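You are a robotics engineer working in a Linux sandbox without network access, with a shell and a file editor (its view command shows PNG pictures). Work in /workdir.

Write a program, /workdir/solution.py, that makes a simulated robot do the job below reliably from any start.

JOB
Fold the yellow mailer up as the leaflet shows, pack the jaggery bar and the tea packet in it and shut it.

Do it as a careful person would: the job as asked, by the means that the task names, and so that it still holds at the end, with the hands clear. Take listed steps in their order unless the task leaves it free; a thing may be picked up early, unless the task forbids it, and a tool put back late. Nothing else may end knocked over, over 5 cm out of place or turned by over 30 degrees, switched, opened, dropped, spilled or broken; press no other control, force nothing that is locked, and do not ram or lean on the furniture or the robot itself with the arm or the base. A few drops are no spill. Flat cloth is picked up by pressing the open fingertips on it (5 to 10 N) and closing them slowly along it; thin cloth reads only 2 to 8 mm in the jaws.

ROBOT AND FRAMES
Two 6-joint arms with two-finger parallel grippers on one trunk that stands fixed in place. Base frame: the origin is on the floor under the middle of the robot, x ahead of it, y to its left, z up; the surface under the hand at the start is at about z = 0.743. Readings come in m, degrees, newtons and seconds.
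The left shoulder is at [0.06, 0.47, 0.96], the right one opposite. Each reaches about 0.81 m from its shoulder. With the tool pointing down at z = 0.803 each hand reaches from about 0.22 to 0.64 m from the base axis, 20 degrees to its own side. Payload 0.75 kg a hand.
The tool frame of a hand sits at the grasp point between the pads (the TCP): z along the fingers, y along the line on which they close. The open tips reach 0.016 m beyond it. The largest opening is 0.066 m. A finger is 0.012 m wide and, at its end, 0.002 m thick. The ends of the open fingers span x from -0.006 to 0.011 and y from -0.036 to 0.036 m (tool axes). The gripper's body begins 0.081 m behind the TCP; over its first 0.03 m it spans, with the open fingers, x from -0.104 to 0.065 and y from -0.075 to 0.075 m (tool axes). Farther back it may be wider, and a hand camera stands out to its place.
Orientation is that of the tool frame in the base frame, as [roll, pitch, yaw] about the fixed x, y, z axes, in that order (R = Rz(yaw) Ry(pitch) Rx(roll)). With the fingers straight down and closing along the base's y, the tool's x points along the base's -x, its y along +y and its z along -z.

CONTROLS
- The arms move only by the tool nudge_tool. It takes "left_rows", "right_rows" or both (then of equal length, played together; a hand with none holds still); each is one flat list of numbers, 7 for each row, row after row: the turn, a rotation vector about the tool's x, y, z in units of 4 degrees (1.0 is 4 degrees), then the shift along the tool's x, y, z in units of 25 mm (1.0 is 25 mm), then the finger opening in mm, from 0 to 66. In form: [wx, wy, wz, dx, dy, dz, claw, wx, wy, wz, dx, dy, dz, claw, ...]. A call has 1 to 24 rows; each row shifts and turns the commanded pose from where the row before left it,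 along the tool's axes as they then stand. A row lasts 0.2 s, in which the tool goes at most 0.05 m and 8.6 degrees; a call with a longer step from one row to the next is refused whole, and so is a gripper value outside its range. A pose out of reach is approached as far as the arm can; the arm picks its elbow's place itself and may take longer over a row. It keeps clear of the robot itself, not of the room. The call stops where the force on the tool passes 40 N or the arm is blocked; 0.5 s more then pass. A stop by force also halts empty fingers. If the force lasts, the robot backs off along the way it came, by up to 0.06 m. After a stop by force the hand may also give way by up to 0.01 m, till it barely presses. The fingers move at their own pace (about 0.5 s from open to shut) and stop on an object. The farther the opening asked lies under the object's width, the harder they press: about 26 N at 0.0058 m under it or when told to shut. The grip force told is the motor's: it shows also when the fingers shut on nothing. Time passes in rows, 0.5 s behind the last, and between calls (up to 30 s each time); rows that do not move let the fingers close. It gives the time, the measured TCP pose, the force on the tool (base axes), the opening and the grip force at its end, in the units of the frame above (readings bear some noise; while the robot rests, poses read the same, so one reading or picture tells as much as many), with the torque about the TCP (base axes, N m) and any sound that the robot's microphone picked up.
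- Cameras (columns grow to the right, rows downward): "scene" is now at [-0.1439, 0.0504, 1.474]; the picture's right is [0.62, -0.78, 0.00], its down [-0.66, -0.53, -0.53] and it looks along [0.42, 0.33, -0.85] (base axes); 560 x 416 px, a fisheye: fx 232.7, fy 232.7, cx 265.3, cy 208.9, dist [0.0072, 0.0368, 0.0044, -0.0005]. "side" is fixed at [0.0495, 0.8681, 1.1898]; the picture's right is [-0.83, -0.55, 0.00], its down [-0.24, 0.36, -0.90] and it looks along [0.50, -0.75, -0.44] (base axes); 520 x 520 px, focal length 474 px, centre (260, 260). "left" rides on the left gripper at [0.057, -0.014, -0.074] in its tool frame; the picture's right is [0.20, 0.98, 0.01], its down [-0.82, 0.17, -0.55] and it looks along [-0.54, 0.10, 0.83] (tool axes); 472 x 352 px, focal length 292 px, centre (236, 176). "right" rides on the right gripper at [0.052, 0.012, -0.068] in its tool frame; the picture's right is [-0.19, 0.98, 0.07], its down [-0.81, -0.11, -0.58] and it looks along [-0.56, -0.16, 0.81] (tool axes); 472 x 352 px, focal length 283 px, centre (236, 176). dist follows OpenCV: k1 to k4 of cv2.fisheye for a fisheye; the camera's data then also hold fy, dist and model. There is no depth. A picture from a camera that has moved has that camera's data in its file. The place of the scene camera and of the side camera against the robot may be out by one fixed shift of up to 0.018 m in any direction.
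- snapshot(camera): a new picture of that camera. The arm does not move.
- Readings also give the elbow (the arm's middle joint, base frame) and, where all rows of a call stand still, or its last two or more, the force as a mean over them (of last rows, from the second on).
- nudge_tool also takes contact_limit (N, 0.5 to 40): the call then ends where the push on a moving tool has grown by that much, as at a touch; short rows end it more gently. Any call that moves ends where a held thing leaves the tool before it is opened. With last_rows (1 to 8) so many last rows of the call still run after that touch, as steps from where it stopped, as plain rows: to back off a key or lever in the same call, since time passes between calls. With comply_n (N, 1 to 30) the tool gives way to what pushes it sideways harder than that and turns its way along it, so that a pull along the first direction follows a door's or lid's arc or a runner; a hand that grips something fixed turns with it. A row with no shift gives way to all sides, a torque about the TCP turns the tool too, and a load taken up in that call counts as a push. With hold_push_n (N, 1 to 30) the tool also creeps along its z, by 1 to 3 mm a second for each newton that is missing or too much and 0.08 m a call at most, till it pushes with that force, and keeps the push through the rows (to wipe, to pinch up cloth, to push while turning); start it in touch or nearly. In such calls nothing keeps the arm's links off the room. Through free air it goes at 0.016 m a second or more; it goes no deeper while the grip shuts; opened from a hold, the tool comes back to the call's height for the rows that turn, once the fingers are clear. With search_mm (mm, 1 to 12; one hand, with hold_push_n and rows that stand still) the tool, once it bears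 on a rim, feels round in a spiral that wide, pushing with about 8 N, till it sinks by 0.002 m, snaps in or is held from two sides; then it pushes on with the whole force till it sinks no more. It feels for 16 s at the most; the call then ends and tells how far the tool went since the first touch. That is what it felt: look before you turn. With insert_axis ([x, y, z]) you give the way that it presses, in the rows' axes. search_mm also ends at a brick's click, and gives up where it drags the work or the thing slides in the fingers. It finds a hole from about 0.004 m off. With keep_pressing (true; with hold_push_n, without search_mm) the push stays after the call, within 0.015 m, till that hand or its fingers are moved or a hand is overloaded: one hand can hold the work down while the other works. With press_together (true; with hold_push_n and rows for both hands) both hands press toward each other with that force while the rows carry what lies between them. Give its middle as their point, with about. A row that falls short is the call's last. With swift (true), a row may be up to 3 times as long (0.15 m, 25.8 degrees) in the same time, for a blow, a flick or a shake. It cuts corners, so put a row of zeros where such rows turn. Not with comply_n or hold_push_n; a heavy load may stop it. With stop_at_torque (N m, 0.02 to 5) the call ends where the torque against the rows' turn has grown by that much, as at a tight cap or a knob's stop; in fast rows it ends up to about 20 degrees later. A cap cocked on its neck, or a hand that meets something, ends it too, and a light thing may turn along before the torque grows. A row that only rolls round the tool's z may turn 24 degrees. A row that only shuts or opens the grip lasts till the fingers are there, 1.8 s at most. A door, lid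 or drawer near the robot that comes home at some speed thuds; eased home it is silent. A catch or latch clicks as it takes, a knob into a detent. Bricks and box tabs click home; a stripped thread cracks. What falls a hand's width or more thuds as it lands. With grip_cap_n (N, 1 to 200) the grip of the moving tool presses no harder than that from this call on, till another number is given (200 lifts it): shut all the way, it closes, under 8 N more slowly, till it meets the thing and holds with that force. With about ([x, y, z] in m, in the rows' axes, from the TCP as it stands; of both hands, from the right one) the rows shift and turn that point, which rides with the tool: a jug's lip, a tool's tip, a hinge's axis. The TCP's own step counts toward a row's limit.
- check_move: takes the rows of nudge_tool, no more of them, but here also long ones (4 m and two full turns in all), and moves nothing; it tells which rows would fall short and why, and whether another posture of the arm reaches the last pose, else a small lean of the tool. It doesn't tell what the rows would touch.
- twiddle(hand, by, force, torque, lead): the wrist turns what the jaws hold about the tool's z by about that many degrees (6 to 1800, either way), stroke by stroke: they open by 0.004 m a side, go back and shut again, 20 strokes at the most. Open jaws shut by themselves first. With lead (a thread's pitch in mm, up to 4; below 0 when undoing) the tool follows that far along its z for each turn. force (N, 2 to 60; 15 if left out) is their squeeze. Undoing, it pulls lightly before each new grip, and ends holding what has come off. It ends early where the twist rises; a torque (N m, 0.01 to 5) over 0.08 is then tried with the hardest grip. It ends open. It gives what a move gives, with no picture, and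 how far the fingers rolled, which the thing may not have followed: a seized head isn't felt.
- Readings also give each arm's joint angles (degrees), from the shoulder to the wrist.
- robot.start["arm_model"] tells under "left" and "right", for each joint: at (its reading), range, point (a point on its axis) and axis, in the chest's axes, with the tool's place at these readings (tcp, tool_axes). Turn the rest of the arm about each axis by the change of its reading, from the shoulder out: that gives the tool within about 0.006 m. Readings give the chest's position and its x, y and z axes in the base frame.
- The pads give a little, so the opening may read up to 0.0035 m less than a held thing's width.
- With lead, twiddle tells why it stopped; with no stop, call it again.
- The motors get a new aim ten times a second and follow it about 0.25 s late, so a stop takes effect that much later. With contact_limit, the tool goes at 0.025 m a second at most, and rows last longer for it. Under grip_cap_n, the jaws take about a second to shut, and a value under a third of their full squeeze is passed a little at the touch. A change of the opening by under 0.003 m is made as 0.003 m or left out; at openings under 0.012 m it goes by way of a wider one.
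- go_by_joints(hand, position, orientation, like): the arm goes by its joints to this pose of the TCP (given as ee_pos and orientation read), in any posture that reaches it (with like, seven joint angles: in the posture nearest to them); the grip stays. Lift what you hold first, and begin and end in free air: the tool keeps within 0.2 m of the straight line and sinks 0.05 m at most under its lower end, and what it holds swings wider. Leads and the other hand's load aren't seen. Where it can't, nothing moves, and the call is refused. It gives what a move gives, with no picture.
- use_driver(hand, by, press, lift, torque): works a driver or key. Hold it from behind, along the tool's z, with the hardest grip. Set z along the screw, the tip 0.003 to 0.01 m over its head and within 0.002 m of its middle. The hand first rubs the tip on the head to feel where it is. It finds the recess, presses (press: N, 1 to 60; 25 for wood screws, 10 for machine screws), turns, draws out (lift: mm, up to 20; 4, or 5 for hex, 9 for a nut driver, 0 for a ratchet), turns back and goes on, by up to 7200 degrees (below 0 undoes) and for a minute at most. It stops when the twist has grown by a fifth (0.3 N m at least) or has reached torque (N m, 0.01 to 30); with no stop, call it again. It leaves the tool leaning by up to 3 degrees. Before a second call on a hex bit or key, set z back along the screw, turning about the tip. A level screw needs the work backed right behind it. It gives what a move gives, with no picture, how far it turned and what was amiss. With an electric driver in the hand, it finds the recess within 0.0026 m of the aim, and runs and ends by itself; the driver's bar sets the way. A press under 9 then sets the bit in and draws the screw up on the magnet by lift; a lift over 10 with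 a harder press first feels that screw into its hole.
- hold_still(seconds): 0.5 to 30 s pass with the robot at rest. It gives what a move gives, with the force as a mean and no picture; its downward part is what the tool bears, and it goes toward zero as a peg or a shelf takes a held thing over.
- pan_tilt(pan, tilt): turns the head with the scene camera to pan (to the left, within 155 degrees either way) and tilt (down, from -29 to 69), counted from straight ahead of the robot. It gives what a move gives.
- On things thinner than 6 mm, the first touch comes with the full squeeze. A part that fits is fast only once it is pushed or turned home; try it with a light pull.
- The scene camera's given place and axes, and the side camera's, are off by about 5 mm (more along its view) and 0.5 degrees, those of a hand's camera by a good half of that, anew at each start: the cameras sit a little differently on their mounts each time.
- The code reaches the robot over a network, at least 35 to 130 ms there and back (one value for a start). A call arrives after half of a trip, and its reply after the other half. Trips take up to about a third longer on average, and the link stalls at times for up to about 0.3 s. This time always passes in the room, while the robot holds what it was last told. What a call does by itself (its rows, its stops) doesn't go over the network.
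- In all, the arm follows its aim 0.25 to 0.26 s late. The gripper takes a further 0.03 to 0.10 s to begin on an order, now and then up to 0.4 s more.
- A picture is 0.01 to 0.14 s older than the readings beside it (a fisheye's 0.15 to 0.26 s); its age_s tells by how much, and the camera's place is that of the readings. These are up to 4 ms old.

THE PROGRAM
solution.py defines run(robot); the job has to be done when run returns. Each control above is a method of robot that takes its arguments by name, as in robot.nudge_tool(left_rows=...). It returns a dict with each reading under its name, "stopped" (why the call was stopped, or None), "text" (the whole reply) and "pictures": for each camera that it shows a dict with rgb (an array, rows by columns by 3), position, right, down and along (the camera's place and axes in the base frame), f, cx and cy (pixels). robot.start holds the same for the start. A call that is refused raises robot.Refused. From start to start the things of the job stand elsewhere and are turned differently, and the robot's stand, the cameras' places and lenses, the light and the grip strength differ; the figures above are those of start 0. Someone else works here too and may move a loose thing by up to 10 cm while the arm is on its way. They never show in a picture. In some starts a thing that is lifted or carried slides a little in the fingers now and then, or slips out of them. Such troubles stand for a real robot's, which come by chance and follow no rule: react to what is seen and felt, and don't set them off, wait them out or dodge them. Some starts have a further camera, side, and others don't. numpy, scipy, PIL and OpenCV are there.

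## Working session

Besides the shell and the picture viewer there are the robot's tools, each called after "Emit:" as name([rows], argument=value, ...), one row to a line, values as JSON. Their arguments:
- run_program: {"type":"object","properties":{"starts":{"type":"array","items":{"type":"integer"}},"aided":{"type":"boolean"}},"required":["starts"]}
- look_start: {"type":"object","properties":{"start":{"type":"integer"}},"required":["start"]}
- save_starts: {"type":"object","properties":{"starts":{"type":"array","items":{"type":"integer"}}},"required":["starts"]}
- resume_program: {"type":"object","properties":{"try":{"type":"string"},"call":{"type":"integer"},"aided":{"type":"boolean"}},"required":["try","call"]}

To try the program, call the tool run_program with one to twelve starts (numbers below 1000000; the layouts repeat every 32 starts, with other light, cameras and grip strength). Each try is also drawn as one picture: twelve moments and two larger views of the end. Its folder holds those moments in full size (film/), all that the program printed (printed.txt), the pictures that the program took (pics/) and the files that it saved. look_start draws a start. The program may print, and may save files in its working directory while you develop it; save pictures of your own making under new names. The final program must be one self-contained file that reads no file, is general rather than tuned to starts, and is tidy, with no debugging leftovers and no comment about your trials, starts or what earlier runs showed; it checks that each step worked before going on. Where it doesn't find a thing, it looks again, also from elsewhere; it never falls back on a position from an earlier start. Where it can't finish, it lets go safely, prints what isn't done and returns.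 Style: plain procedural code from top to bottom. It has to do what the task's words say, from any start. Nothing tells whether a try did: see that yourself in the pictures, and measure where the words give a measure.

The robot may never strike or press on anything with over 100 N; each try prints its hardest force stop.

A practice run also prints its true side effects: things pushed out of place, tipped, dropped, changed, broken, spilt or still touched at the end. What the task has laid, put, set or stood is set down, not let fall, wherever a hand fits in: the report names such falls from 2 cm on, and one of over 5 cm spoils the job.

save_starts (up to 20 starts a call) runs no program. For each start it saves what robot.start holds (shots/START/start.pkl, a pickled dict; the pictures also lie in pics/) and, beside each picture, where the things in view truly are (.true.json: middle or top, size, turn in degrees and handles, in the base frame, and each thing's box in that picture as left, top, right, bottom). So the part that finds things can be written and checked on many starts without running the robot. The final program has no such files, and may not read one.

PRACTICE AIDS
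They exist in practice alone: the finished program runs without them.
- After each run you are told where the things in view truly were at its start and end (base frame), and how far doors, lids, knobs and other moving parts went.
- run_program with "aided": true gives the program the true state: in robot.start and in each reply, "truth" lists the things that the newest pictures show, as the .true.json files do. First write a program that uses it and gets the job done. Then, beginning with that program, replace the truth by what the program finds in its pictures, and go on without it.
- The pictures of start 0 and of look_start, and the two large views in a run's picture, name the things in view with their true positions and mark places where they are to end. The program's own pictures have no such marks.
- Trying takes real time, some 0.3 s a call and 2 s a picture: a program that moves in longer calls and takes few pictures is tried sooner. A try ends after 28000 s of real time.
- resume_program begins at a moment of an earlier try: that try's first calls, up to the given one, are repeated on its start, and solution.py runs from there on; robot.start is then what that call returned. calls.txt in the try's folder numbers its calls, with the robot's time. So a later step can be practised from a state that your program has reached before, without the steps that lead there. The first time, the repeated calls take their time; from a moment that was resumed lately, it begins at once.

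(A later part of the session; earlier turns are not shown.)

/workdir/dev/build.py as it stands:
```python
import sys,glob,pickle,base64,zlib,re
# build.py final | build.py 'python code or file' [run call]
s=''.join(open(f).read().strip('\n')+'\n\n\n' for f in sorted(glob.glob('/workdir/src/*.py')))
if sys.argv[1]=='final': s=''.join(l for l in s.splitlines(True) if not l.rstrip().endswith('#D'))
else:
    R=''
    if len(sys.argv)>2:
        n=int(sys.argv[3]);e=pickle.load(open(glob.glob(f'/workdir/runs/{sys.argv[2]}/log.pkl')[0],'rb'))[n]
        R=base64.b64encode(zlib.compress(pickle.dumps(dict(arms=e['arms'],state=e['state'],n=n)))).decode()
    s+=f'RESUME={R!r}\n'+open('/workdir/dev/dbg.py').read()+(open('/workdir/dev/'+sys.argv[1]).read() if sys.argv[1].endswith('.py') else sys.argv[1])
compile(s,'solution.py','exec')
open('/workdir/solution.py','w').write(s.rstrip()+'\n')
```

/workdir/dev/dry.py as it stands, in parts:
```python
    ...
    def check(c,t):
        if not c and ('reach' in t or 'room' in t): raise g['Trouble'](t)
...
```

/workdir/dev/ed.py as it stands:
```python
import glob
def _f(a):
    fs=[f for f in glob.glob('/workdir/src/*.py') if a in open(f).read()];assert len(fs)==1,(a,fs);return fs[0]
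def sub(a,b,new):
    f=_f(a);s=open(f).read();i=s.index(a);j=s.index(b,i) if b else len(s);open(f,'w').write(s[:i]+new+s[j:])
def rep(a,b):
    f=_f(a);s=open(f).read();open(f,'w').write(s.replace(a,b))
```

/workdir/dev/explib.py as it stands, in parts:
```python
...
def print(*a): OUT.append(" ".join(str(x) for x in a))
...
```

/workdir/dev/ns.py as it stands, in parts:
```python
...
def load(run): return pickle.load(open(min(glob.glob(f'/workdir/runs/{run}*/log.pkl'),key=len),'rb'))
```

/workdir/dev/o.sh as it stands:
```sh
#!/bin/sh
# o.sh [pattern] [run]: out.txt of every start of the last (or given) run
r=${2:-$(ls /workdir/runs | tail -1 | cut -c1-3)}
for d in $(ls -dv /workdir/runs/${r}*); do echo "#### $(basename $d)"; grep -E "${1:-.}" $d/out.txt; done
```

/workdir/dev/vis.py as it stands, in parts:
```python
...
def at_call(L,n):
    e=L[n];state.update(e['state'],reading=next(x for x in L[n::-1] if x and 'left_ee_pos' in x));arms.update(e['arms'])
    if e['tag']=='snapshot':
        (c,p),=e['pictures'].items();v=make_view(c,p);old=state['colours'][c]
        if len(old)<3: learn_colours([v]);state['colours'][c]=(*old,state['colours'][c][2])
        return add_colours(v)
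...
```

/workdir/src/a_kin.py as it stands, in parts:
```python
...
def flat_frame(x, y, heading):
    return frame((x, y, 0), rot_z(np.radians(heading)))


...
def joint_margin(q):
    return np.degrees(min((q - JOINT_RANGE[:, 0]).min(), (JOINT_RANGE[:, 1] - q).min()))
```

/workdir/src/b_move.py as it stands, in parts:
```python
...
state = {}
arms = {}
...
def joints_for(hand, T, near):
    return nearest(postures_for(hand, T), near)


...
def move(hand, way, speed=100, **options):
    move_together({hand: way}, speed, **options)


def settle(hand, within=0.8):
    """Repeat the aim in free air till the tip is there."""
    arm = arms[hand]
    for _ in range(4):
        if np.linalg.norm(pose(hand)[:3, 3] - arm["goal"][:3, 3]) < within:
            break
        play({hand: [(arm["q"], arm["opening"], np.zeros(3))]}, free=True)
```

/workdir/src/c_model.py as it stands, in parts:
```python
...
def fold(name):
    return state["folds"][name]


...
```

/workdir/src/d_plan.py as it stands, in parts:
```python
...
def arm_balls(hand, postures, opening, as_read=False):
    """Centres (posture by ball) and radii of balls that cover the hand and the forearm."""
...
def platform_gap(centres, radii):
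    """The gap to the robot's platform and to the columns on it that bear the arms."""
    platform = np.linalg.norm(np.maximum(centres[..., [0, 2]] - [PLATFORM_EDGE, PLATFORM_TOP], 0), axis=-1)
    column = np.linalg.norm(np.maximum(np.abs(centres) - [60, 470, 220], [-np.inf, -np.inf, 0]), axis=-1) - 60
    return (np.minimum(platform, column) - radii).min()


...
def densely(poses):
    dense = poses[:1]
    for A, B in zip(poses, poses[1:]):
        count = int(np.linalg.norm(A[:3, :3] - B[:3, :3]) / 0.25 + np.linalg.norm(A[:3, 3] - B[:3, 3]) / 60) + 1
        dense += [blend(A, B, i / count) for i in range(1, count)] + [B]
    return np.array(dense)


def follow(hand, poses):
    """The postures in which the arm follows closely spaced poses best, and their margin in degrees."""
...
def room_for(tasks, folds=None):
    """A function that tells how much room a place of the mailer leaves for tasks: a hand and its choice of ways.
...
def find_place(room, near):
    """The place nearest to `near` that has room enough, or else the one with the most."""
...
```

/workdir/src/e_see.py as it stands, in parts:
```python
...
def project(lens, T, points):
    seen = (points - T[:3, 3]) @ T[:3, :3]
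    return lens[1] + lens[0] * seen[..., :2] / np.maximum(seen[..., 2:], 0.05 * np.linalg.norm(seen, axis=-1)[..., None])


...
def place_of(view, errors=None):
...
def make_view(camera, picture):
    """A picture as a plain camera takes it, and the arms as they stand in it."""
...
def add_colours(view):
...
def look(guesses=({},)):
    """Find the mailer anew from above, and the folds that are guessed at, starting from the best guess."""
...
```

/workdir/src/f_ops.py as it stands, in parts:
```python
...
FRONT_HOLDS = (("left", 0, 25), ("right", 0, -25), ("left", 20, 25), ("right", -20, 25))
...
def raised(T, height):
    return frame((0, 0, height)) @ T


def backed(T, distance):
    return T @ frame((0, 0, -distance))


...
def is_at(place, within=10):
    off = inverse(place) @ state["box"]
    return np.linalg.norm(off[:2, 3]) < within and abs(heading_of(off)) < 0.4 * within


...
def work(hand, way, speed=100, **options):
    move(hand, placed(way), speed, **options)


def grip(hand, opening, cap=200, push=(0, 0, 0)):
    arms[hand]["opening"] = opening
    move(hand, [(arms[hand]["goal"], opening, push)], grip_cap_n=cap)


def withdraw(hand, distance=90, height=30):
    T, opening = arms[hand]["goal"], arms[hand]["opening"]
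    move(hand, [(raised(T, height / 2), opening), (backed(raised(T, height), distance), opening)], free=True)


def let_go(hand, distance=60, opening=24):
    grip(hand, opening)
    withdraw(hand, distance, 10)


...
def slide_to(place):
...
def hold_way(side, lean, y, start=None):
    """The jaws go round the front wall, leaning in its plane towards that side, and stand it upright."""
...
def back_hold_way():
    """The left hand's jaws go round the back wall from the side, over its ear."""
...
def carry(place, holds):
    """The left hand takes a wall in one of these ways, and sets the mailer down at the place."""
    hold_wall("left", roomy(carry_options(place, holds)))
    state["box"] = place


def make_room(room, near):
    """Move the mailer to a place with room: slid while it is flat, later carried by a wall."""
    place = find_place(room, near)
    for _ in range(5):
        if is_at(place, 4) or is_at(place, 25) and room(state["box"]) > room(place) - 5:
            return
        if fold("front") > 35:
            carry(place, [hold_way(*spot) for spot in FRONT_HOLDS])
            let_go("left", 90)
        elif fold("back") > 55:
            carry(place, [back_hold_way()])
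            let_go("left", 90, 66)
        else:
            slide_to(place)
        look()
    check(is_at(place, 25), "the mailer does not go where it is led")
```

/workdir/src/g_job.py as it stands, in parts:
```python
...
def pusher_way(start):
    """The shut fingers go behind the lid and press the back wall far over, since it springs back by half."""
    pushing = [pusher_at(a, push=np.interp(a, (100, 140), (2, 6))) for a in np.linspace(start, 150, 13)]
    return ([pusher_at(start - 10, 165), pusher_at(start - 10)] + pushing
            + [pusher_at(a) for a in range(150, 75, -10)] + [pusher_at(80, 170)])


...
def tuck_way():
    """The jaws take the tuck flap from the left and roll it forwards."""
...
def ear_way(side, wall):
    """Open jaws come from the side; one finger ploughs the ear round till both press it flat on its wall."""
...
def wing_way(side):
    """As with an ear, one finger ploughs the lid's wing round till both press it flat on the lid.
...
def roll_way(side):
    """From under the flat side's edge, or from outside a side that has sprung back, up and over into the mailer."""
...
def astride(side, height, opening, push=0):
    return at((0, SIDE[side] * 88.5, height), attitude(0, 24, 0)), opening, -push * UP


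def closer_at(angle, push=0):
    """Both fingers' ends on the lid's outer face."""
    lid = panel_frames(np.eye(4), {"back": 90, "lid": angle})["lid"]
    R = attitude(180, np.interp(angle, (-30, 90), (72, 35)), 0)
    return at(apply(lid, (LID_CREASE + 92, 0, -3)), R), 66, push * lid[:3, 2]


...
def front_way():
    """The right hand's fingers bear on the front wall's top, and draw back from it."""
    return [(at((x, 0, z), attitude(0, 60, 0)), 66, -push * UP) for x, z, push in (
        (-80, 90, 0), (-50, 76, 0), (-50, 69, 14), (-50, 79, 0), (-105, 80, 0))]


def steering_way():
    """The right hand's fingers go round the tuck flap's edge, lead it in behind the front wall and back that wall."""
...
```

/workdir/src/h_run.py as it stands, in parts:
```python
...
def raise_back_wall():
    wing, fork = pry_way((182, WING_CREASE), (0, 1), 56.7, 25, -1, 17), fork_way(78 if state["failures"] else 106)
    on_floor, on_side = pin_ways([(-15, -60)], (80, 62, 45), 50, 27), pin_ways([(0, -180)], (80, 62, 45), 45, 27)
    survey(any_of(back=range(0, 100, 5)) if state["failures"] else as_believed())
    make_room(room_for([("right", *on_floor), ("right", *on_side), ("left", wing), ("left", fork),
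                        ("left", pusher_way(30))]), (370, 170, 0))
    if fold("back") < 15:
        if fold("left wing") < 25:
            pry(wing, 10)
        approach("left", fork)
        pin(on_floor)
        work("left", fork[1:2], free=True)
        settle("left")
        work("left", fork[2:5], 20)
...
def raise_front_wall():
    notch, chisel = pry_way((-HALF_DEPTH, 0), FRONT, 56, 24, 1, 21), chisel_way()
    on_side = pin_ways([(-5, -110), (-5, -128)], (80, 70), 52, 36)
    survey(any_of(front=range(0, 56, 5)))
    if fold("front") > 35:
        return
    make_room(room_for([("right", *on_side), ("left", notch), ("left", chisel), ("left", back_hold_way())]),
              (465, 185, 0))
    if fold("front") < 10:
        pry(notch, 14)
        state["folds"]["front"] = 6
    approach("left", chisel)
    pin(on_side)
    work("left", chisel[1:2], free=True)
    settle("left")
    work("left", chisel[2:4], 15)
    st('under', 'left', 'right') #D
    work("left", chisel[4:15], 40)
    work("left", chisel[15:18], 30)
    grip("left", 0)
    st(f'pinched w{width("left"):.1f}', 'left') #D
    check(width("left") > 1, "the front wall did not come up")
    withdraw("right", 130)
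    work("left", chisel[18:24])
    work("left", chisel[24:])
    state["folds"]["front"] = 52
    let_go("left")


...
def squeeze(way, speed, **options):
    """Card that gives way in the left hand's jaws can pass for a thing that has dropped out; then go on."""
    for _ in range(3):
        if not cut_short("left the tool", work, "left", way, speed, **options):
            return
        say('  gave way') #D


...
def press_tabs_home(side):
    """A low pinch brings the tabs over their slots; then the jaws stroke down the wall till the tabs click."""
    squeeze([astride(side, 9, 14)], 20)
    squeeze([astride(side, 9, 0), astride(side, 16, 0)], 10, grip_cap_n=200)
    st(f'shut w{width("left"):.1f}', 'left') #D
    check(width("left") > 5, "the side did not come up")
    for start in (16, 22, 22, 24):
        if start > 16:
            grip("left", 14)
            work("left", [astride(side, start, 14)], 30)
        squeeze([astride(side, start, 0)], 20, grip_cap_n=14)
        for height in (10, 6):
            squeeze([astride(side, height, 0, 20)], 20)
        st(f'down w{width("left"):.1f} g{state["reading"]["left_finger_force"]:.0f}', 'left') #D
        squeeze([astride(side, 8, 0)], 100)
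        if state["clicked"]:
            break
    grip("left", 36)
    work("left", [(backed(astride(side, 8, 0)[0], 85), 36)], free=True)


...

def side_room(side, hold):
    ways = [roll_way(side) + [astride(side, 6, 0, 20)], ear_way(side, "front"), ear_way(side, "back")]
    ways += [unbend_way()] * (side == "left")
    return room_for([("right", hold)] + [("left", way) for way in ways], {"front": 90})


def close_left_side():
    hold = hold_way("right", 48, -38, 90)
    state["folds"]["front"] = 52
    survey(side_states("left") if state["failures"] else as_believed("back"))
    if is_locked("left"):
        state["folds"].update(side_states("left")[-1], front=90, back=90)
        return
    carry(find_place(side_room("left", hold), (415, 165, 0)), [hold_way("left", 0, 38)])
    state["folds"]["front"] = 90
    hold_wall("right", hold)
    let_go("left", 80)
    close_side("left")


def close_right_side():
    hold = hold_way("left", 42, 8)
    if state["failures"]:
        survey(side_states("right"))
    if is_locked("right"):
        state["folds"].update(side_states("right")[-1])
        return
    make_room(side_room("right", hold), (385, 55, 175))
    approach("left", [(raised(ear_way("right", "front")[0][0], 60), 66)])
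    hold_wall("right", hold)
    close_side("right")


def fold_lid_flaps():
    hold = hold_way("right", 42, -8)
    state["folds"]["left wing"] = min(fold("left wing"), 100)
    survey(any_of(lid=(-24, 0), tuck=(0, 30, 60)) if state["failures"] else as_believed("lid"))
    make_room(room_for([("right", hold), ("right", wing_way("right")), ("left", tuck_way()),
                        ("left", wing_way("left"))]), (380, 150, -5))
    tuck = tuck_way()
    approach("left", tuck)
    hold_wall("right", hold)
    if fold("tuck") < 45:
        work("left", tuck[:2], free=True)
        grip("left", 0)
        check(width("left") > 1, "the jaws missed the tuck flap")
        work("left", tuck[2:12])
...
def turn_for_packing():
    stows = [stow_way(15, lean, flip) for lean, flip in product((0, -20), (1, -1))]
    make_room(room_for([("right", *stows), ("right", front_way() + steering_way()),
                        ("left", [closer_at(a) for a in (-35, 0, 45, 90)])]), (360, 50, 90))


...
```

Emit:
resume_program(try="064_start154", call=233, aided=true)

```text
start 154: the program ran to its end; ended at 461 s after 9 calls; force stops 0; side effects: tea mailer is still touched; tea mailer front is still touched; tea mailer left side is still touched; tea mailer left inner is still touched; picture: runs/067_start154/film.png
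truly, at the start (base frame, m): yellow mailer middle [0.382, 0.149, 0.745], turned -75.0 degrees; jaggery bar middle [0.522, -0.239, 0.757], turned 60.0 degrees; yellow mailer inside top [0.385, 0.15, 0.747], turned -75.0 degrees; tea packet middle [0.443, -0.193, 0.757], turned -120.0 degrees; yellow mailer front wall middle [0.293, 0.126, 0.745], turned to 0.0 degrees (shut 90.0, open 0.0); yellow mailer right front ear middle [0.324, 0.014, 0.745], turned to -0.0 degrees (shut 90.0, open 0.0); yellow mailer right outer wall middle [0.414, 0.028, 0.745], turned to -0.0 degrees (shut 90.0, open 0.0); yellow mailer left front ear middle [0.265, 0.239, 0.745], turned to -0.0 degrees (shut 90.0, open 0.0); yellow mailer back wall middle [0.47, 0.173, 0.745], turned to -0.0 degrees (shut 90.0, open 0.0); yellow mailer right wall top middle [0.423, -0.007, 0.745], turned to 0.0 degrees (shut 90.0, open 0.0); yellow mailer left outer wall middle [0.35, 0.271, 0.745], turned to -0.0 degrees (shut 90.0, open 0.0); yellow mailer right back ear middle [0.498, 0.06, 0.745], turned to 0.0 degrees (shut 90.0, open 0.0); yellow mailer right inner wall middle [0.432, -0.041, 0.745], turned to 0.0 degrees (shut 90.0, open 0.0); yellow mailer left wall top middle [0.341, 0.306, 0.745], turned to 0.0 degrees (shut 90.0, open 0.0); yellow mailer left back ear middle [0.439, 0.285, 0.745], turned to 0.0 degrees (shut 90.0, open 0.0); yellow mailer left inner wall middle [0.332, 0.34, 0.745], turned to 0.0 degrees (shut 90.0, open 0.0)
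truly, at the end (base frame, m): yellow mailer middle [0.419, 0.172, 0.746], turned -89.0 degrees; jaggery bar middle [0.522, -0.239, 0.757], turned 60.0 degrees; yellow mailer inside top [0.423, 0.172, 0.747], turned -89.0 degrees; tea packet middle [0.443, -0.193, 0.757], turned -120.0 degrees; yellow mailer left outer wall middle [0.419, 0.265, 0.778], turned to 89.7 degrees (shut 90.0, open 0.0); yellow mailer left inner wall middle [0.419, 0.258, 0.78], turned to 100.1 degrees (shut 90.0, open 0.0); yellow mailer left front ear middle [0.386, 0.261, 0.777], turned to 89.5 degrees (shut 90.0, open 0.0); yellow mailer left back ear middle [0.453, 0.262, 0.778], turned to 89.5 degrees (shut 90.0, open 0.0); yellow mailer left wall top middle [0.419, 0.262, 0.811], turned to 80.2 degrees (shut 90.0, open 0.0); yellow mailer front wall middle [0.36, 0.171, 0.778], turned to 89.5 degrees (shut 90.0, open 0.0); yellow mailer right front ear middle [0.362, 0.055, 0.777], turned to 1.1 degrees (shut 90.0, open 0.0); yellow mailer right outer wall middle [0.421, 0.046, 0.746], turned to 0.6 degrees (shut 90.0, open 0.0); yellow mailer back wall middle [0.48, 0.172, 0.778], turned to 87.5 degrees (shut 90.0, open 0.0); yellow mailer left lid wing middle [0.485, 0.278, 0.868], turned to -3.9 degrees (shut 90.0, open 0.0); yellow mailer right wall top middle [0.421, 0.01, 0.746], turned to 0.0 degrees (shut 90.0, open 0.0); yellow mailer right back ear middle [0.491, 0.058, 0.776], turned to -21.6 degrees (shut 90.0, open 0.0)
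truly, parts that move: yellow mailer front wall turns from 90 (shut) to 0 (open) degrees: 0 at the start, 0 to 103.1 on the way, 89.5 at the end; yellow mailer right front ear turns from 90 (shut) to 0 (open) degrees: -0 at the start, -0 to 1.9 on the way, 1.1 at the end; yellow mailer right outer wall turns from 90 (shut) to 0 (open) degrees: -0 at the start, -0 to 2.3 on the way, 0.6 at the end; yellow mailer left front ear turns from 90 (shut) to 0 (open) degrees: -0 at the start, -0 to 172 on the way, 89.5 at the end; yellow mailer back wall turns from 90 (shut) to 0 (open) degrees: -0 at the start, -0 to 152.2 on the way, 87.5 at the end; yellow mailer right wall top turns from 90 (shut) to 0 (open) degrees: 0 at the start, -0.5 to 0.5 on the way, 0 at the end; yellow mailer left outer wall turns from 90 (shut) to 0 (open) degrees: -0 at the start, -0 to 90.4 on the way, 89.7 at the end; yellow mailer right back ear turns from 90 (shut) to 0 (open) degrees: 0 at the start, -45.2 to 0 on the way, -21.6 at the end
```

```bash
cd /workdir && dev/o.sh . 067 | tail -20
```

```text
#### 067_start154
237 open w13.6 l[-2 88 8]f[-3 2 4] M[3 0 0] F=89 B=86 Lo=90 Lt=69 Li=109 Lfe=90 Lbe=90 Rbe=-22 Lw=-4
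238 up w13.6 l[-3 88 20]f[2 -2 -3] M[3 0 0]
239 shut w8.7 g12 l[-2 90 21]f[4 -1 0] M[3 0 0]
240 heard: click, click
240 down w9.3 g15 l[-3 90 11]f[4 -3 19] M[4 0 0] Lt=80 Li=100
241 down w8.7 g13 l[-3 90 7]f[-1 -3 21] M[3 0 0]
end 3 t 460
```

```bash
cd /workdir/dev && python3 - <<'EOF'
from ed import *
rep('''    for start in (16, 22, 22, 24):
        if start > 16:
            grip("left", 14)
            work("left", [astride(side, start, 14)], 30)
        squeeze([astride(side, start, 0)], 20, grip_cap_n=14)
''','''    for _ in range(4):
        grip("left", 14)
        work("left", [astride(side, 22, 14)], 30)
        squeeze([astride(side, 22, 0)], 20, grip_cap_n=14)
''')
EOF
cd ..; cat runs/064_start157/out.txt | cut -c1-220 | sed -n '28,75p'
```

```text
== 172 step 2 t 280
175 look 0.9 front:-3 B=91
place [465 185] 0 room 8
181 held w2.0 l[59 72 50]f[-4 1 3] M[88 26 2] Lbe=-7
184 look 0.8 Lbe=-15
195 pried w61.8 [-3.4 -0.3 0.6] l[-78 3 17]f[-12 9 26] F=30
200 look 0.7 M[-3 0 1] F=9
207 under l[-103 -71 14]f[-3 4 3] r[-3 -108 11]f[3 2 17] M[-2 -1 1]
210 pinched w1.7 l[-82 -73 28]f[-2 -1 2] F=47
== 216 step 3 t 375 F=51 B=88
219 look 0.7 back:87
place [430 165] 0 room 8
225 held w2.0 l[-59 39 41]f[2 1 2] M[-35 -21 0] F=89 B=85
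233 held w1.7 r[-58 -40 36]f[-7 -8 5] M[0 2 1]
239 ploughed l[-57 66 42]f[-3 1 3] M[5 -3 0] Lfe=148
241 flap shut w6.1 l[-57 64 42]f[1 2 0] M[1 0 2] Lfe=172
245 look 0.8 Lfe=94
248 ploughed l[52 72 47]f[-5 2 3] M[3 -3 -1] Lbe=127
250 flap shut w4.3 l[58 71 47]f[5 3 0] M[2 -2 0] B=90 Lbe=172
253 look 0.8 B=88 Lfe=88 Lbe=90
257 held w1.7 l[58 102 125]f[6 -1 -2] B=92 Lw=-4
263 under l[6 224 6]f[3 1 -2] M[1 -2 0] t13 F=77 B=88
266 rolled w36 l[1 84 13]f[-3 -3 7] F=89 Lo=89 Lt=93 Li=70 Rbe=-21
gave way
269 shut w8.1 l[0 89 10]f[5 -4 -10] B=86 Lt=69 Li=111 Lfe=90
272 down w8.7 l[0 89 8]f[-8 2 28] M[-2 1 1] Lt=72 Li=108
280 look 0.9 left outer:89 left top:87 left inner:105 F=83 Li=106
== 281 step 4 t 500
place [425. 15.] 184 room 7
tight -33
289 held w1.7 l[-60 -24 39]f[3 -6 2] M[-10 -143 -176] F=89
!! 290 a pose is out of the left arm's reach close_right_side:1717 make_room:1285 let_go:1121 withdraw:1116 move_together:322 line_steps:301 F=83 B=85 Lt=74
== 293 step 4 t 543
295 look 0.8 right outer:1 right top:1 right inner:1
place [425. 15.] 184 room 7
305 held w2.0 r[-59 12 37]f[-7 -5 -2] M[0 -2 1] F=89
309 ploughed l[-53 -62 41]f[4 -4 1] Rfe=145
311 flap shut w6.4 l[-57 -59 41]f[4 -2 3] Rfe=172
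315 look 0.8 M[-1 -3 1] Rfe=89
318 ploughed l[55 -69 44]f[-2 -1 2] M[-2 0 1] B=83 Rbe=136
320 flap shut w4.9 l[58 -68 44]f[2 -3 0] M[-1 -2 1] B=88 Rbe=172
323 look 0.8 Rfe=78 Rbe=89
325 under l[0 -222 3]f[3 -3 4] M[-1 3 1] t8 F=83
328 rolled w36 l[2 -82 15]f[0 2 3] F=89 Ro=89 Rt=98 Ri=62 Rfe=90
330 shut w8.1 l[2 -89 14]f[-5 6 -3] Rt=72 Ri=109
332 heard: click, click
333 down w8.7 l[1 -89 7]f[7 -10 26] Li=104 Rt=82 Ri=98
342 look 0.9 right outer:88 right top:80 right inner:100
```

```bash
cd /workdir/dev && cat d.sh dry.py; (time ./d.sh $(seq 0 31) 2>/dev/null) > /tmp/dry_before.txt 2>&1; cut -c1-200 /tmp/dry_before.txt
```

```text
#!/bin/sh
cd /workdir/dev; export OMP_NUM_THREADS=1 OPENBLAS_NUM_THREADS=1; timeout 570 python3 dry.py "$@" | sed -E -e 's/\[(370 170|465 185|415 165)\] 0\/8//g; s/\[385 55\] 175\/8//; s/\[380 150\] -5\/8//; s/\[360 50\] 90\/8//g; s/ +/ /g'
# dry.py layouts... : the whole program on ideal kinematics; prints places, tight spots, near collisions
import sys,pickle,glob,numpy as np,traceback,time
from scipy.spatial.transform import Rotation
SRC=compile(''.join(open(f).read().strip('\n')+'\n\n\n' for f in sorted(glob.glob('/workdir/src/*.py'))),'solution.py','exec');M=pickle.load(open('/workdir/dev/maps.pkl','rb'))
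def dry(s):
    g={};exec(SRC,g);out=[];st,arms=g['state'],g['arms'];near={};T=[0]
    class Fake:
        start=pickle.load(open(f'/workdir/shots/{s}/start.pkl','rb'));Refused=ValueError
        def __getattr__(s,n): return lambda **a: dict(st['reading'],stopped=None,text='heard: click')
    def play(tracks,free=False,**o):
        r=st['reading']=dict(st['reading']);n=max(map(len,tracks.values()));T[0]+=n*.2+.7
        where=next(f'{f.name}:{f.lineno}' for f in traceback.extract_stack()[::-1] if f.filename=='solution.py' and f.name not in('move','move_together','work','travel','go_to_posture','approach','withdraw','let_go','grip','settle','pin','park'))
        for i in range(n):
            for h,t in tracks.items():
                q,w,p=t[min(i,len(t)-1)];j=np.degrees(np.abs(q-arms[h]['q']).max())
                if j>25: near[where,h[0]+'jump']=min(-j,near.get((where,h[0]+'jump'),0))
                arms[h].update(q=q,opening=w,push=np.array(p),goal=g['pose_at'](h,q))
                P=g['chain'](h,q)[0];r[h+'_ee_pos']=(P[:3,3]-16*P[:3,2])/1000;r[h+'_orientation']=Rotation.from_matrix(P[:3,:3]).as_euler('xyz',degrees=True)
                r[h+'_joint angles']=np.insert(np.degrees(q),2,0);r[h+'_width']=w/1000
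                if 0 and where.split(':')[0] not in ('fold_flap','leave_flap','roll_side','survey','fold_lid_flaps'): near[where.split(':')[0],h[0]+'up']=0
            B={h:g['arm_balls'](h,arms[h]['q'],arms[h]['opening']) for h in arms};(a,ra),(b,rb)=B.values()
            for k,d,lim in [('arms',(np.linalg.norm(a[0][:,None]-b[0],axis=2)-ra[:,None]-rb).min(),12)]+[x for h in tracks for x in(('plat',g['platform_gap'](*B[h]),18),('thing',g['things_gap'](*B[h]) if 'pack' not in where else 9,0))]:
                if d<lim: near[where,k]=min(d,near.get((where,k),99))
        if any(f.name in('go_to_posture','slide_to') for f in traceback.extract_stack()) and not any(arms[h]['push'].any() for h in tracks) and len(tracks)==1:
            for h in tracks:
                c,r=B[h];d=(g['cKDTree'](g['mailer_points'](st['box'],st['folds'])).query(c[0])[0]-r).min()
                if d<12: near[where,'card']=min(d,near.get((where,'card'),99))
    def check(c,t):
        if not c and ('reach' in t or 'room' in t): raise g['Trouble'](t)
    nop=lambda *a,**k:None
    def say(*a):
        t=' '.join(' '.join(map(str,a)).split()).replace('.','').replace('[ ','[').replace('place ','').replace(' room ','/')
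        if 'slid' not in t: out.append(t)
    g.update(play=play,check=check,look=nop,st=nop,say=say,ints=nop,found=nop,take=nop,map_table=nop,find_packet=lambda v,n:M[s]['packets'][n],overlap=lambda *a:1,search_folds=nop,fit=nop,ang=nop)
    g['begin'](Fake());st.update(M[s]);st['packets']=dict(st['packets']);t0=time.time()
    try:
        g['survey']()
        for k,(_,f) in enumerate(g['STEPS'][1:]): out.append(f'|{k+1}');f()
    except Exception as e: out.append('!! '+repr(e)+' '.join(f'{f.name}:{f.lineno}' for f in traceback.extract_tb(sys.exc_info()[2])[1:4]))
    return f'{s}: '+' '.join(out)+f' t{T[0]:.0f} cpu{time.time()-t0:.0f}'+'\n    '*bool(near)+'; '.join(f'{w} {k} {d:.0f}' for (w,k),d in near.items())
if __name__=='__main__':
    import multiprocessing as mp
    for r in mp.Pool(2).imap(dry,[int(a) for a in sys.argv[1:]] or range(32)): print(r,flush=True)
0: |1 [335 180] 0/8 |2 [455 255] -2/6 |3 [355 180] -7/8 |4 [375 120] 175/5 |5 |6 [360 80] 104/8 grasp 17 6 grasp 10 6 |7 [360 80] 104/8 lid 90 None t729 cpu26
1: |1 |2 |3 |4 |5 |6 grasp 0 7 grasp 0 7 |7 lid 90 None t734 cpu3
2: |1 |2 |3 |4 |5 |6 grasp 0 7 grasp 0 7 |7 lid 90 None t715 cpu3
3: |1 |2 |3 |4 |5 |6 grasp 0 7 grasp 0 7 |7 lid 90 None t721 cpu3
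4: |1 |2 |3 |4 |5 |6 grasp 0 7 grasp 0 7 |7 lid 90 None t715 cpu3
5: |1 |2 |3 |4 |5 |6 grasp 0 7 grasp 0 7 |7 lid 90 None t725 cpu3
6: |1 |2 |3 |4 |5 |6 grasp 0 7 grasp 0 7 |7 lid 90 None t712 cpu3
7: |1 |2 |3 |4 |5 |6 grasp 0 7 grasp 0 7 |7 lid 90 None t727 cpu3
8: |1 [325 240] 12/7 |2 [465 260] -9/5 |3 [360 230] -5/7 |4 [375 120] 175/5 |5 |6 [315 65] 97/8 grasp 0 7 grasp 0 7 |7 [315 65] 97/8 lid 90 None t731 cpu39
9: |1 [335 235] 12/8 |2 [465 260] -12/6 tight 5 |3 [365 220] -5/8 |4 [385 110] 177/7 |5 |6 [360 80] 90/8 grasp 10 6 grasp 10 6 |7 [360 80] 90/8 lid 90 None t717 cpu38
 raise_front_wall:1618 ljump -25; raise_front_wall:1619 ljump -25
10: |1 [445 125] 35/8 tight 3 tight 3 |2 [480 170] 7/8 |3 [475 165] 0/8 |4 [400 110] 175/4 |5 [395 135] -5/8 |6 [375 80] 92/5 grasp 16 6 grasp 10 6 |7 [375 80] 92/5 lid 90 None t745 cpu19
 pack:1828 plat 12; pack:1829 plat 12
11: |1 |2 |3 |4 |5 |6 grasp 0 7 grasp 0 7 |7 lid 90 None t725 cpu3
12: |1 |2 |3 |4 |5 |6 grasp 0 7 grasp 0 7 |7 lid 90 None t700 cpu3
13: |1 |2 |3 |4 |5 |6 grasp 0 7 grasp 0 7 |7 lid 90 None t733 cpu3
14: |1 |2 |3 |4 |5 |6 grasp 0 7 grasp 0 7 |7 lid 90 None t713 cpu3
15: |1 |2 |3 |4 |5 |6 grasp 0 7 grasp 0 7 |7 lid 90 None t713 cpu3
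16: |1 |2 |3 |4 |5 |6 grasp 0 7 grasp 0 7 |7 lid 90 None t728 cpu3
17: |1 |2 |3 |4 |5 |6 grasp 0 7 grasp 0 7 |7 lid 90 None t713 cpu3
18: |1 [355 170] 0/8 |2 |3 |4 |5 |6 grasp 0 7 grasp 0 7 |7 lid 90 None t718 cpu3
19: |1 [370 200] 7/8 |2 |3 |4 |5 |6 grasp 0 7 grasp 0 7 |7 lid 90 None t724 cpu3
20: |1 |2 |3 |4 |5 |6 grasp 0 7 grasp 0 7 |7 lid 90 None t735 cpu3
21: |1 [355 185] 7/8 |2 |3 [400 180] -7/8 |4 |5 |6 grasp 0 7 grasp 0 7 |7 lid 90 None t714 cpu3
22: |1 |2 |3 |4 |5 |6 grasp 0 7 grasp 0 7 |7 lid 90 None t725 cpu3
23: |1 |2 |3 [430 165] 0/8 |4 |5 |6 grasp 0 7 grasp 0 7 |7 lid 90 None t711 cpu3
24: |1 tight -11 |2 |3 |4 |5 |6 grasp 0 7 grasp 0 7 |7 lid 90 None t729 cpu4
25: |1 tight 8 |2 |3 [415 180] 0/8 |4 |5 |6 grasp 0 7 grasp 0 7 |7 lid 90 None t733 cpu4
26: |1 |2 |3 |4 |5 |6 grasp 0 7 grasp 0 7 |7 lid 90 None t712 cpu3
27: |1 |2 |3 |4 |5 |6 grasp 0 7 grasp 0 7 |7 lid 90 None t725 cpu3
28: |1 [355 170] 0/8 tight 3 |2 [460 230] -5/8 |3 [400 180] -7/8 |4 |5 |6 grasp 1 7 grasp 1 7 |7 lid 90 None t745 cpu11
29: |1 |2 |3 |4 |5 |6 grasp 0 7 grasp 0 7 |7 lid 90 None t739 cpu3
30: |1 |2 |3 [415 180] 0/8 |4 |5 |6 grasp 0 7 grasp 0 7 |7 lid 90 None t717 cpu3
31: |1 |2 |3 |4 |5 |6 grasp 0 7 grasp 0 7 |7 lid 90 None t732 cpu3

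real	1m47.341s
user	3m30.062s
sys	0m0.645s
```

```bash
cd /workdir/dev && cat vis.py | head -60; python3 - <<'EOF'
from vis import *
import pickle
L=pickle.load(open('/workdir/runs/064_start157/log.pkl','rb'))
at_call(L,281)
print(state['edges'].round(2)); print(state['packets'], state.get('tray'))
P=state['things'].data
v=add_colours(make_view('scene',L[280]['pictures']['scene']))
im=np.uint8(np.clip(v['rgb'],0,255)); im=cv2.resize(im,None,fx=2,fy=2)
for p in project(v['lens'],place_of(v),P*[1,1,0]): cv2.circle(im,tuple(np.int32(p*2)),1,(255,0,0),-1)
cv2.imwrite('/tmp/m.png',im[...,::-1])
EOF
```

```text
from lay import *
import types,time
def overlay(view,sc=1):
    T=place_of(view);im=Image.fromarray((np.clip(view['rgb']/255,0,1)**.7*255).astype('u1'));im=im.resize((im.width*sc,im.height*sc),Image.BICUBIC);d=ImageDraw.Draw(im)
    for F,p in zip(facing_frames(panel_frames(state['box'],state['folds']),T),PANELS.values()):
        uv=(project(view['lens'],T,apply(F,p[3]))+.5)*sc;d.polygon([tuple(x) for x in uv.clip(-3000,3000)],outline=(255,0,0))
    if 'edge' in view:
        for p in (view['edge']['found']+.5)*sc: d.ellipse((p[0]-1,p[1]-1,p[0]+1,p[1]+1),fill=(0,0,255))
    return im
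def sheet(ims,cols,out='/tmp/m.png'):
    w=max(i.width for i in ims);h=max(i.height for i in ims);M=Image.new('RGB',(w*cols,h*-(-len(ims)//cols)))
    for k,i in enumerate(ims): M.paste(i,(k%cols*w,k//cols*h))
    M.save(out)
SHORT={'front wall':'front','back wall':'back','lid':'lid','tuck flap':'tuck',**{s+' '+a:s+' '+b for s in HANDS for a,b in {'outer wall':'outer','wall top':'top','inner wall':'inner','front ear':'front ear','back ear':'back ear','lid wing':'wing'}.items()}}
def tframe(tr):
    loc={'':(0,0),' back wall':(59,0),' front wall':(-59,0),' left outer wall':(0,93.3),' right outer wall':(0,-93.3)}
    ks=[k for k in loc if 'yellow mailer'+k in tr]
    A=np.array([complex(*loc[k]) for k in ks]);B=np.array([complex(*tr['yellow mailer'+k]['pivot' if k else 'centre'][:2]) for k in ks])*1000
    a=np.angle(((B-B.mean())*np.conj(A-A.mean())).sum()+3000*np.exp(1j*np.radians(tr['yellow mailer']['yaw']+90)));c=B.mean()-A.mean()*np.exp(1j*a)
    return flat_frame(c.real,c.imag,np.degrees(a))
def tfolds(tr): return {v:tr['yellow mailer '+k]['now'] for k,v in SHORT.items() if 'yellow mailer '+k in tr}
def err(M): D=inverse(M)@state['box'];return np.r_[(state['box']-M)[:2,3],heading_of(D)]
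def at_call(L,n):
    e=L[n];state.update(e['state'],reading=next(x for x in L[n::-1] if x and 'left_ee_pos' in x));arms.update(e['arms'])
    if e['tag']=='snapshot':
        (c,p),=e['pictures'].items();v=make_view(c,p);old=state['colours'][c]
        if len(old)<3: learn_colours([v]);state['colours'][c]=(*old,state['colours'][c][2])
        return add_colours(v)
def grey(m): return Image.fromarray((np.clip(m,0,1)*255).astype('u1'))
def crop(v,im,sc=2,r=95):
    c=project(v['lens'],place_of(v),apply(state['box'],(25,0,40)))*sc;return im.crop((int(c[0]-r*sc),int(c[1]-r*sc*.85),int(c[0]+r*sc),int(c[1]+r*sc*.85)))
def pair(v,sc=2): return [crop(v,overlay(v,sc),sc),crop(v,grey(v['yellow']*.7+.3*(robot_depth(v)<FAR)).resize((450*sc,300*sc)),sc)]
def mapim(v,sc=2):
    im=overlay(v,sc);D=ImageDraw.Draw(im);P=state['things'].data[:-1]
    for p,z in zip((project(v['lens'],place_of(v),P*[1,1,0])+.5)*sc,P[:,2]): D.point(tuple(p),fill=(255,0,0) if z>61 else (0,255,255) if z>25 else (255,0,255))
    g=pixel_grid((300,450));m=np.array([on_table(p[None]) for p in on_plane(v['lens'],place_of(v),g[::2,::2]).reshape(-1,3)]);[D.point(tuple(p*sc),fill='white') for p in g[::2,::2].reshape(-1,2)[np.abs(m)<3]]
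    return im
[[   0.1   -1.   702. ]
 [  -0.    -1.   636.3]
 [  -1.    -0.  -206.1]
 [   0.     1.   730.7]
 [   1.     0.1  958.4]
 [   1.     0.1  933.6]
 [   0.8   -0.6 1144.2]]
{'jaggery bar': array([ 456.4, -329.3,   88.2,  103.1,   51.1]), 'tea packet': array([ 361.6, -329.4,  132.9,   94.6,   47.2])} [np.float64(409.04321336098633), np.float64(-329.38703016195143), np.float64(0.06365458390234799), 190, 125]
```

View /tmp/m.png

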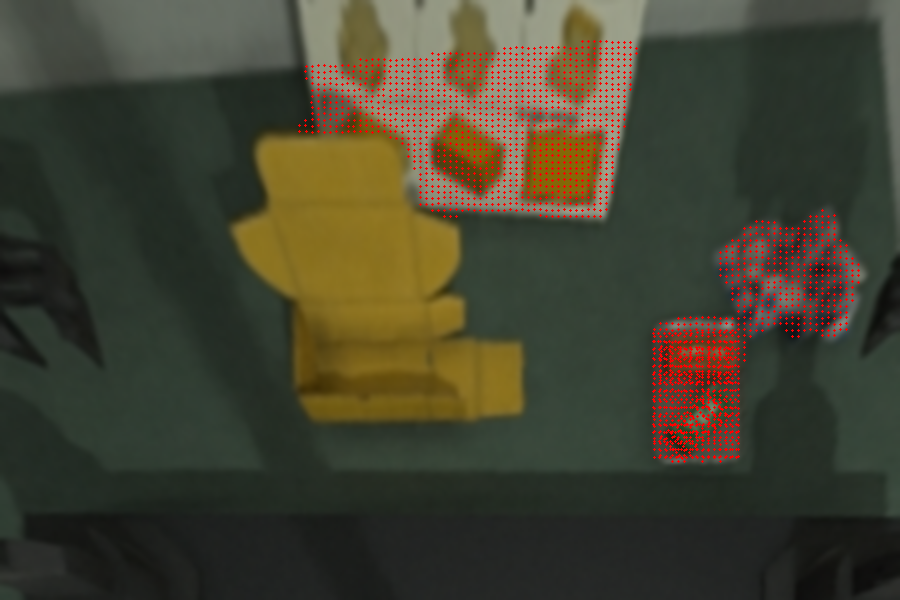

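```bash
cd /workdir/dev && python3 - <<'EOF'
from vis import *
import pickle
L=pickle.load(open('/workdir/runs/064_start157/log.pkl','rb'))
at_call(L,281)
print(state['errors']['left'].round(1),state['errors']['right'].round(1))
hold = hold_way("left", 42, 8)
for pl in ((385,55,175),(425,15,184),(400,45,180)):
    box=flat_frame(*pl)
    o=[]
    for n,h,w in [('hold','right',hold),('roll','left',roll_way('right')),('fe','left',ear_way('right','front')),('be','left',ear_way('right','back'))]+[('c','left',hold_way(*s,90)) for s in FRONT_HOLDS]:
        P=box@densely([p[0] for p in w]);q,m=follow(h,P);op=max(p[1] for p in w)
        o.append(f"{n} m{m:.0f} p{platform_gap(*arm_balls(h,q,op,True))-19:.0f}/{platform_gap(*arm_balls(h,q,op))-12:.0f}")
    print(pl,o)
EOF
```

```text
[ 0.3  0.2 -4.5 -0.1 -0.2 -0.1 -0.9 -0.  -0.5  3.9 -0.6 -1.1  0.5 -0.6  8.7  0.  -0.   0.2] [ 1.9  1.6  2.  -0.1  0.  -0.   0.4  0.1  0.1 -2.5 -0.2 -3.1  0.2  0.8  6.7 -0.  -0.2  0.1]
(385, 55, 175) ['hold m18 p172/177', 'roll m5 p98/113', 'fe m23 p174/193', 'be m20 p5/25', 'c m8 p172/187', 'c m18 p179/193', 'c m-35 p101/118', 'c m-33 p103/120']
(425, 15, 184) ['hold m13 p194/205', 'roll m7 p85/101', 'fe m22 p188/207', 'be m21 p12/32', 'c m-31 p119/136', 'c m3 p168/185', 'c m-52 p105/122', 'c m-50 p107/124']
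(400, 45, 180) ['hold m15 p194/200', 'roll m6 p84/100', 'fe m22 p175/194', 'be m20 p1/21', 'c m-20 p142/159', 'c m15 p190/205', 'c m-40 p104/121', 'c m-39 p105/122']
```

```bash
cd /workdir/dev && cat ed.py && python3 - <<'EOF'
from ed import *
rep('''def withdraw(hand, distance=90, height=30):
    T, opening = arms[hand]["goal"], arms[hand]["opening"]
    move(hand, [(raised(T, height / 2), opening), (backed(raised(T, height), distance), opening)], free=True)
''','''def withdraw(hand, distance=90, height=30):
    """Draw the hand up and back, as far as the arm reaches."""
    T, q, opening = (arms[hand][key] for key in ("goal", "q", "opening"))
    while distance > 0 and joint_margin(joints_for(hand, backed(raised(T, height), distance), q)) < 3:
        distance -= 10
    move(hand, [(raised(T, height / 2), opening), (backed(raised(T, height), distance), opening)], free=True)
''')
s=open('/workdir/src/f_ops.py').read()
i=s.index('def make_room(')
s=s[:i]+'''def make_room(tasks, near):
    """Move the mailer to a place with room for the tasks: slid while it is flat, later carried by a wall."""
    if fold("front") > 35:
        holds = [hold_way(*spot) for spot in FRONT_HOLDS]
    else:
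        holds = [back_hold_way()] if fold("back") > 55 else []
    room = room_for(tasks + [("left", *holds)] if holds else tasks)
    place = find_place(room, near)
    for _ in range(5):
        if is_at(place, 4) or is_at(place, 25) and room(state["box"]) > room(place) - 5:
            return
        if holds:
            carry(place, holds)
            let_go("left", 90, 24 if fold("front") > 35 else 66)
        else:
            slide_to(place)
        look()
    check(is_at(place, 25), "the mailer does not go where it is led")
'''
open('/workdir/src/f_ops.py','w').write(s)
rep('''    make_room(room_for([("right", *on_floor), ("right", *on_side), ("left", wing), ("left", fork),
                        ("left", pusher_way(30))]), (370, 170, 0))''','''    make_room([("right", *on_floor), ("right", *on_side), ("left", wing), ("left", fork), ("left", pusher_way(30))],
              (370, 170, 0))''')
rep('''    make_room(room_for([("right", *on_side), ("left", notch), ("left", chisel), ("left", back_hold_way())]),
              (465, 185, 0))''','''    make_room([("right", *on_side), ("left", notch), ("left", chisel)], (465, 185, 0))''')
rep('def side_room(side, hold):','def side_tasks(side, hold):')
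rep('''    return room_for([("right", hold)] + [("left", way) for way in ways], {"front": 90})''','''    return [("right", hold)] + [("left", way) for way in ways]''')
rep('''    carry(find_place(side_room("left", hold), (415, 165, 0)), [hold_way("left", 0, 38)])
''','''    lift = hold_way("left", 0, 38)
    room = room_for(side_tasks("left", hold) + [("left", hold_way("left", 0, 38, 90))], {"front": 90})
    carry(find_place(room, (415, 165, 0)), [lift])
''')
rep('make_room(side_room("right", hold), (385, 55, 175))','make_room(side_tasks("right", hold), (385, 55, 175))')
rep('''    make_room(room_for([("right", hold), ("right", wing_way("right")), ("left", tuck_way()),
                        ("left", wing_way("left"))]), (380, 150, -5))''','''    make_room([("right", hold), ("right", wing_way("right")), ("left", tuck_way()), ("left", wing_way("left"))],
              (380, 150, -5))''')
rep('''    make_room(room_for([("right", *stows), ("right", front_way() + steering_way()),
                        ("left", [closer_at(a) for a in (-35, 0, 45, 90)])]), (360, 50, 90))''','''    closing = [closer_at(a) for a in (-35, 0, 45, 90)]
    make_room([("right", *stows), ("right", front_way() + steering_way()), ("left", closing)], (360, 50, 90))''')
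EOF
sed -i "s/text='heard: click'/text='',heard='click'/" dry.py
(time ./d.sh $(seq 0 31) 2>/dev/null) > /tmp/dry_after.txt 2>&1; diff <(sed -E 's/ t[0-9]+ cpu.*//; s/:[0-9]{4}//g' /tmp/dry_before.txt) <(sed -E 's/ t[0-9]+ cpu.*//; s/:[0-9]{4}//g' /tmp/dry_after.txt)
```

```text
import glob
def _f(a):
    fs=[f for f in glob.glob('/workdir/src/*.py') if a in open(f).read()];assert len(fs)==1,(a,fs);return fs[0]
def sub(a,b,new):
    f=_f(a);s=open(f).read();i=s.index(a);j=s.index(b,i) if b else len(s);open(f,'w').write(s[:i]+new+s[j:])
def rep(a,b):
    f=_f(a);s=open(f).read();open(f,'w').write(s.replace(a,b))
36,38c36,38
< real	1m47.341s
< user	3m30.062s
< sys	0m0.645s
---
> real	1m44.288s
> user	3m25.096s
> sys	0m0.608s
```

```bash
cd /workdir && rm -rf bak/src_068 && cp -r src bak/src_068 && python3 dev/build.py 'MAXFAIL=4'
```

```text
(no output)
```

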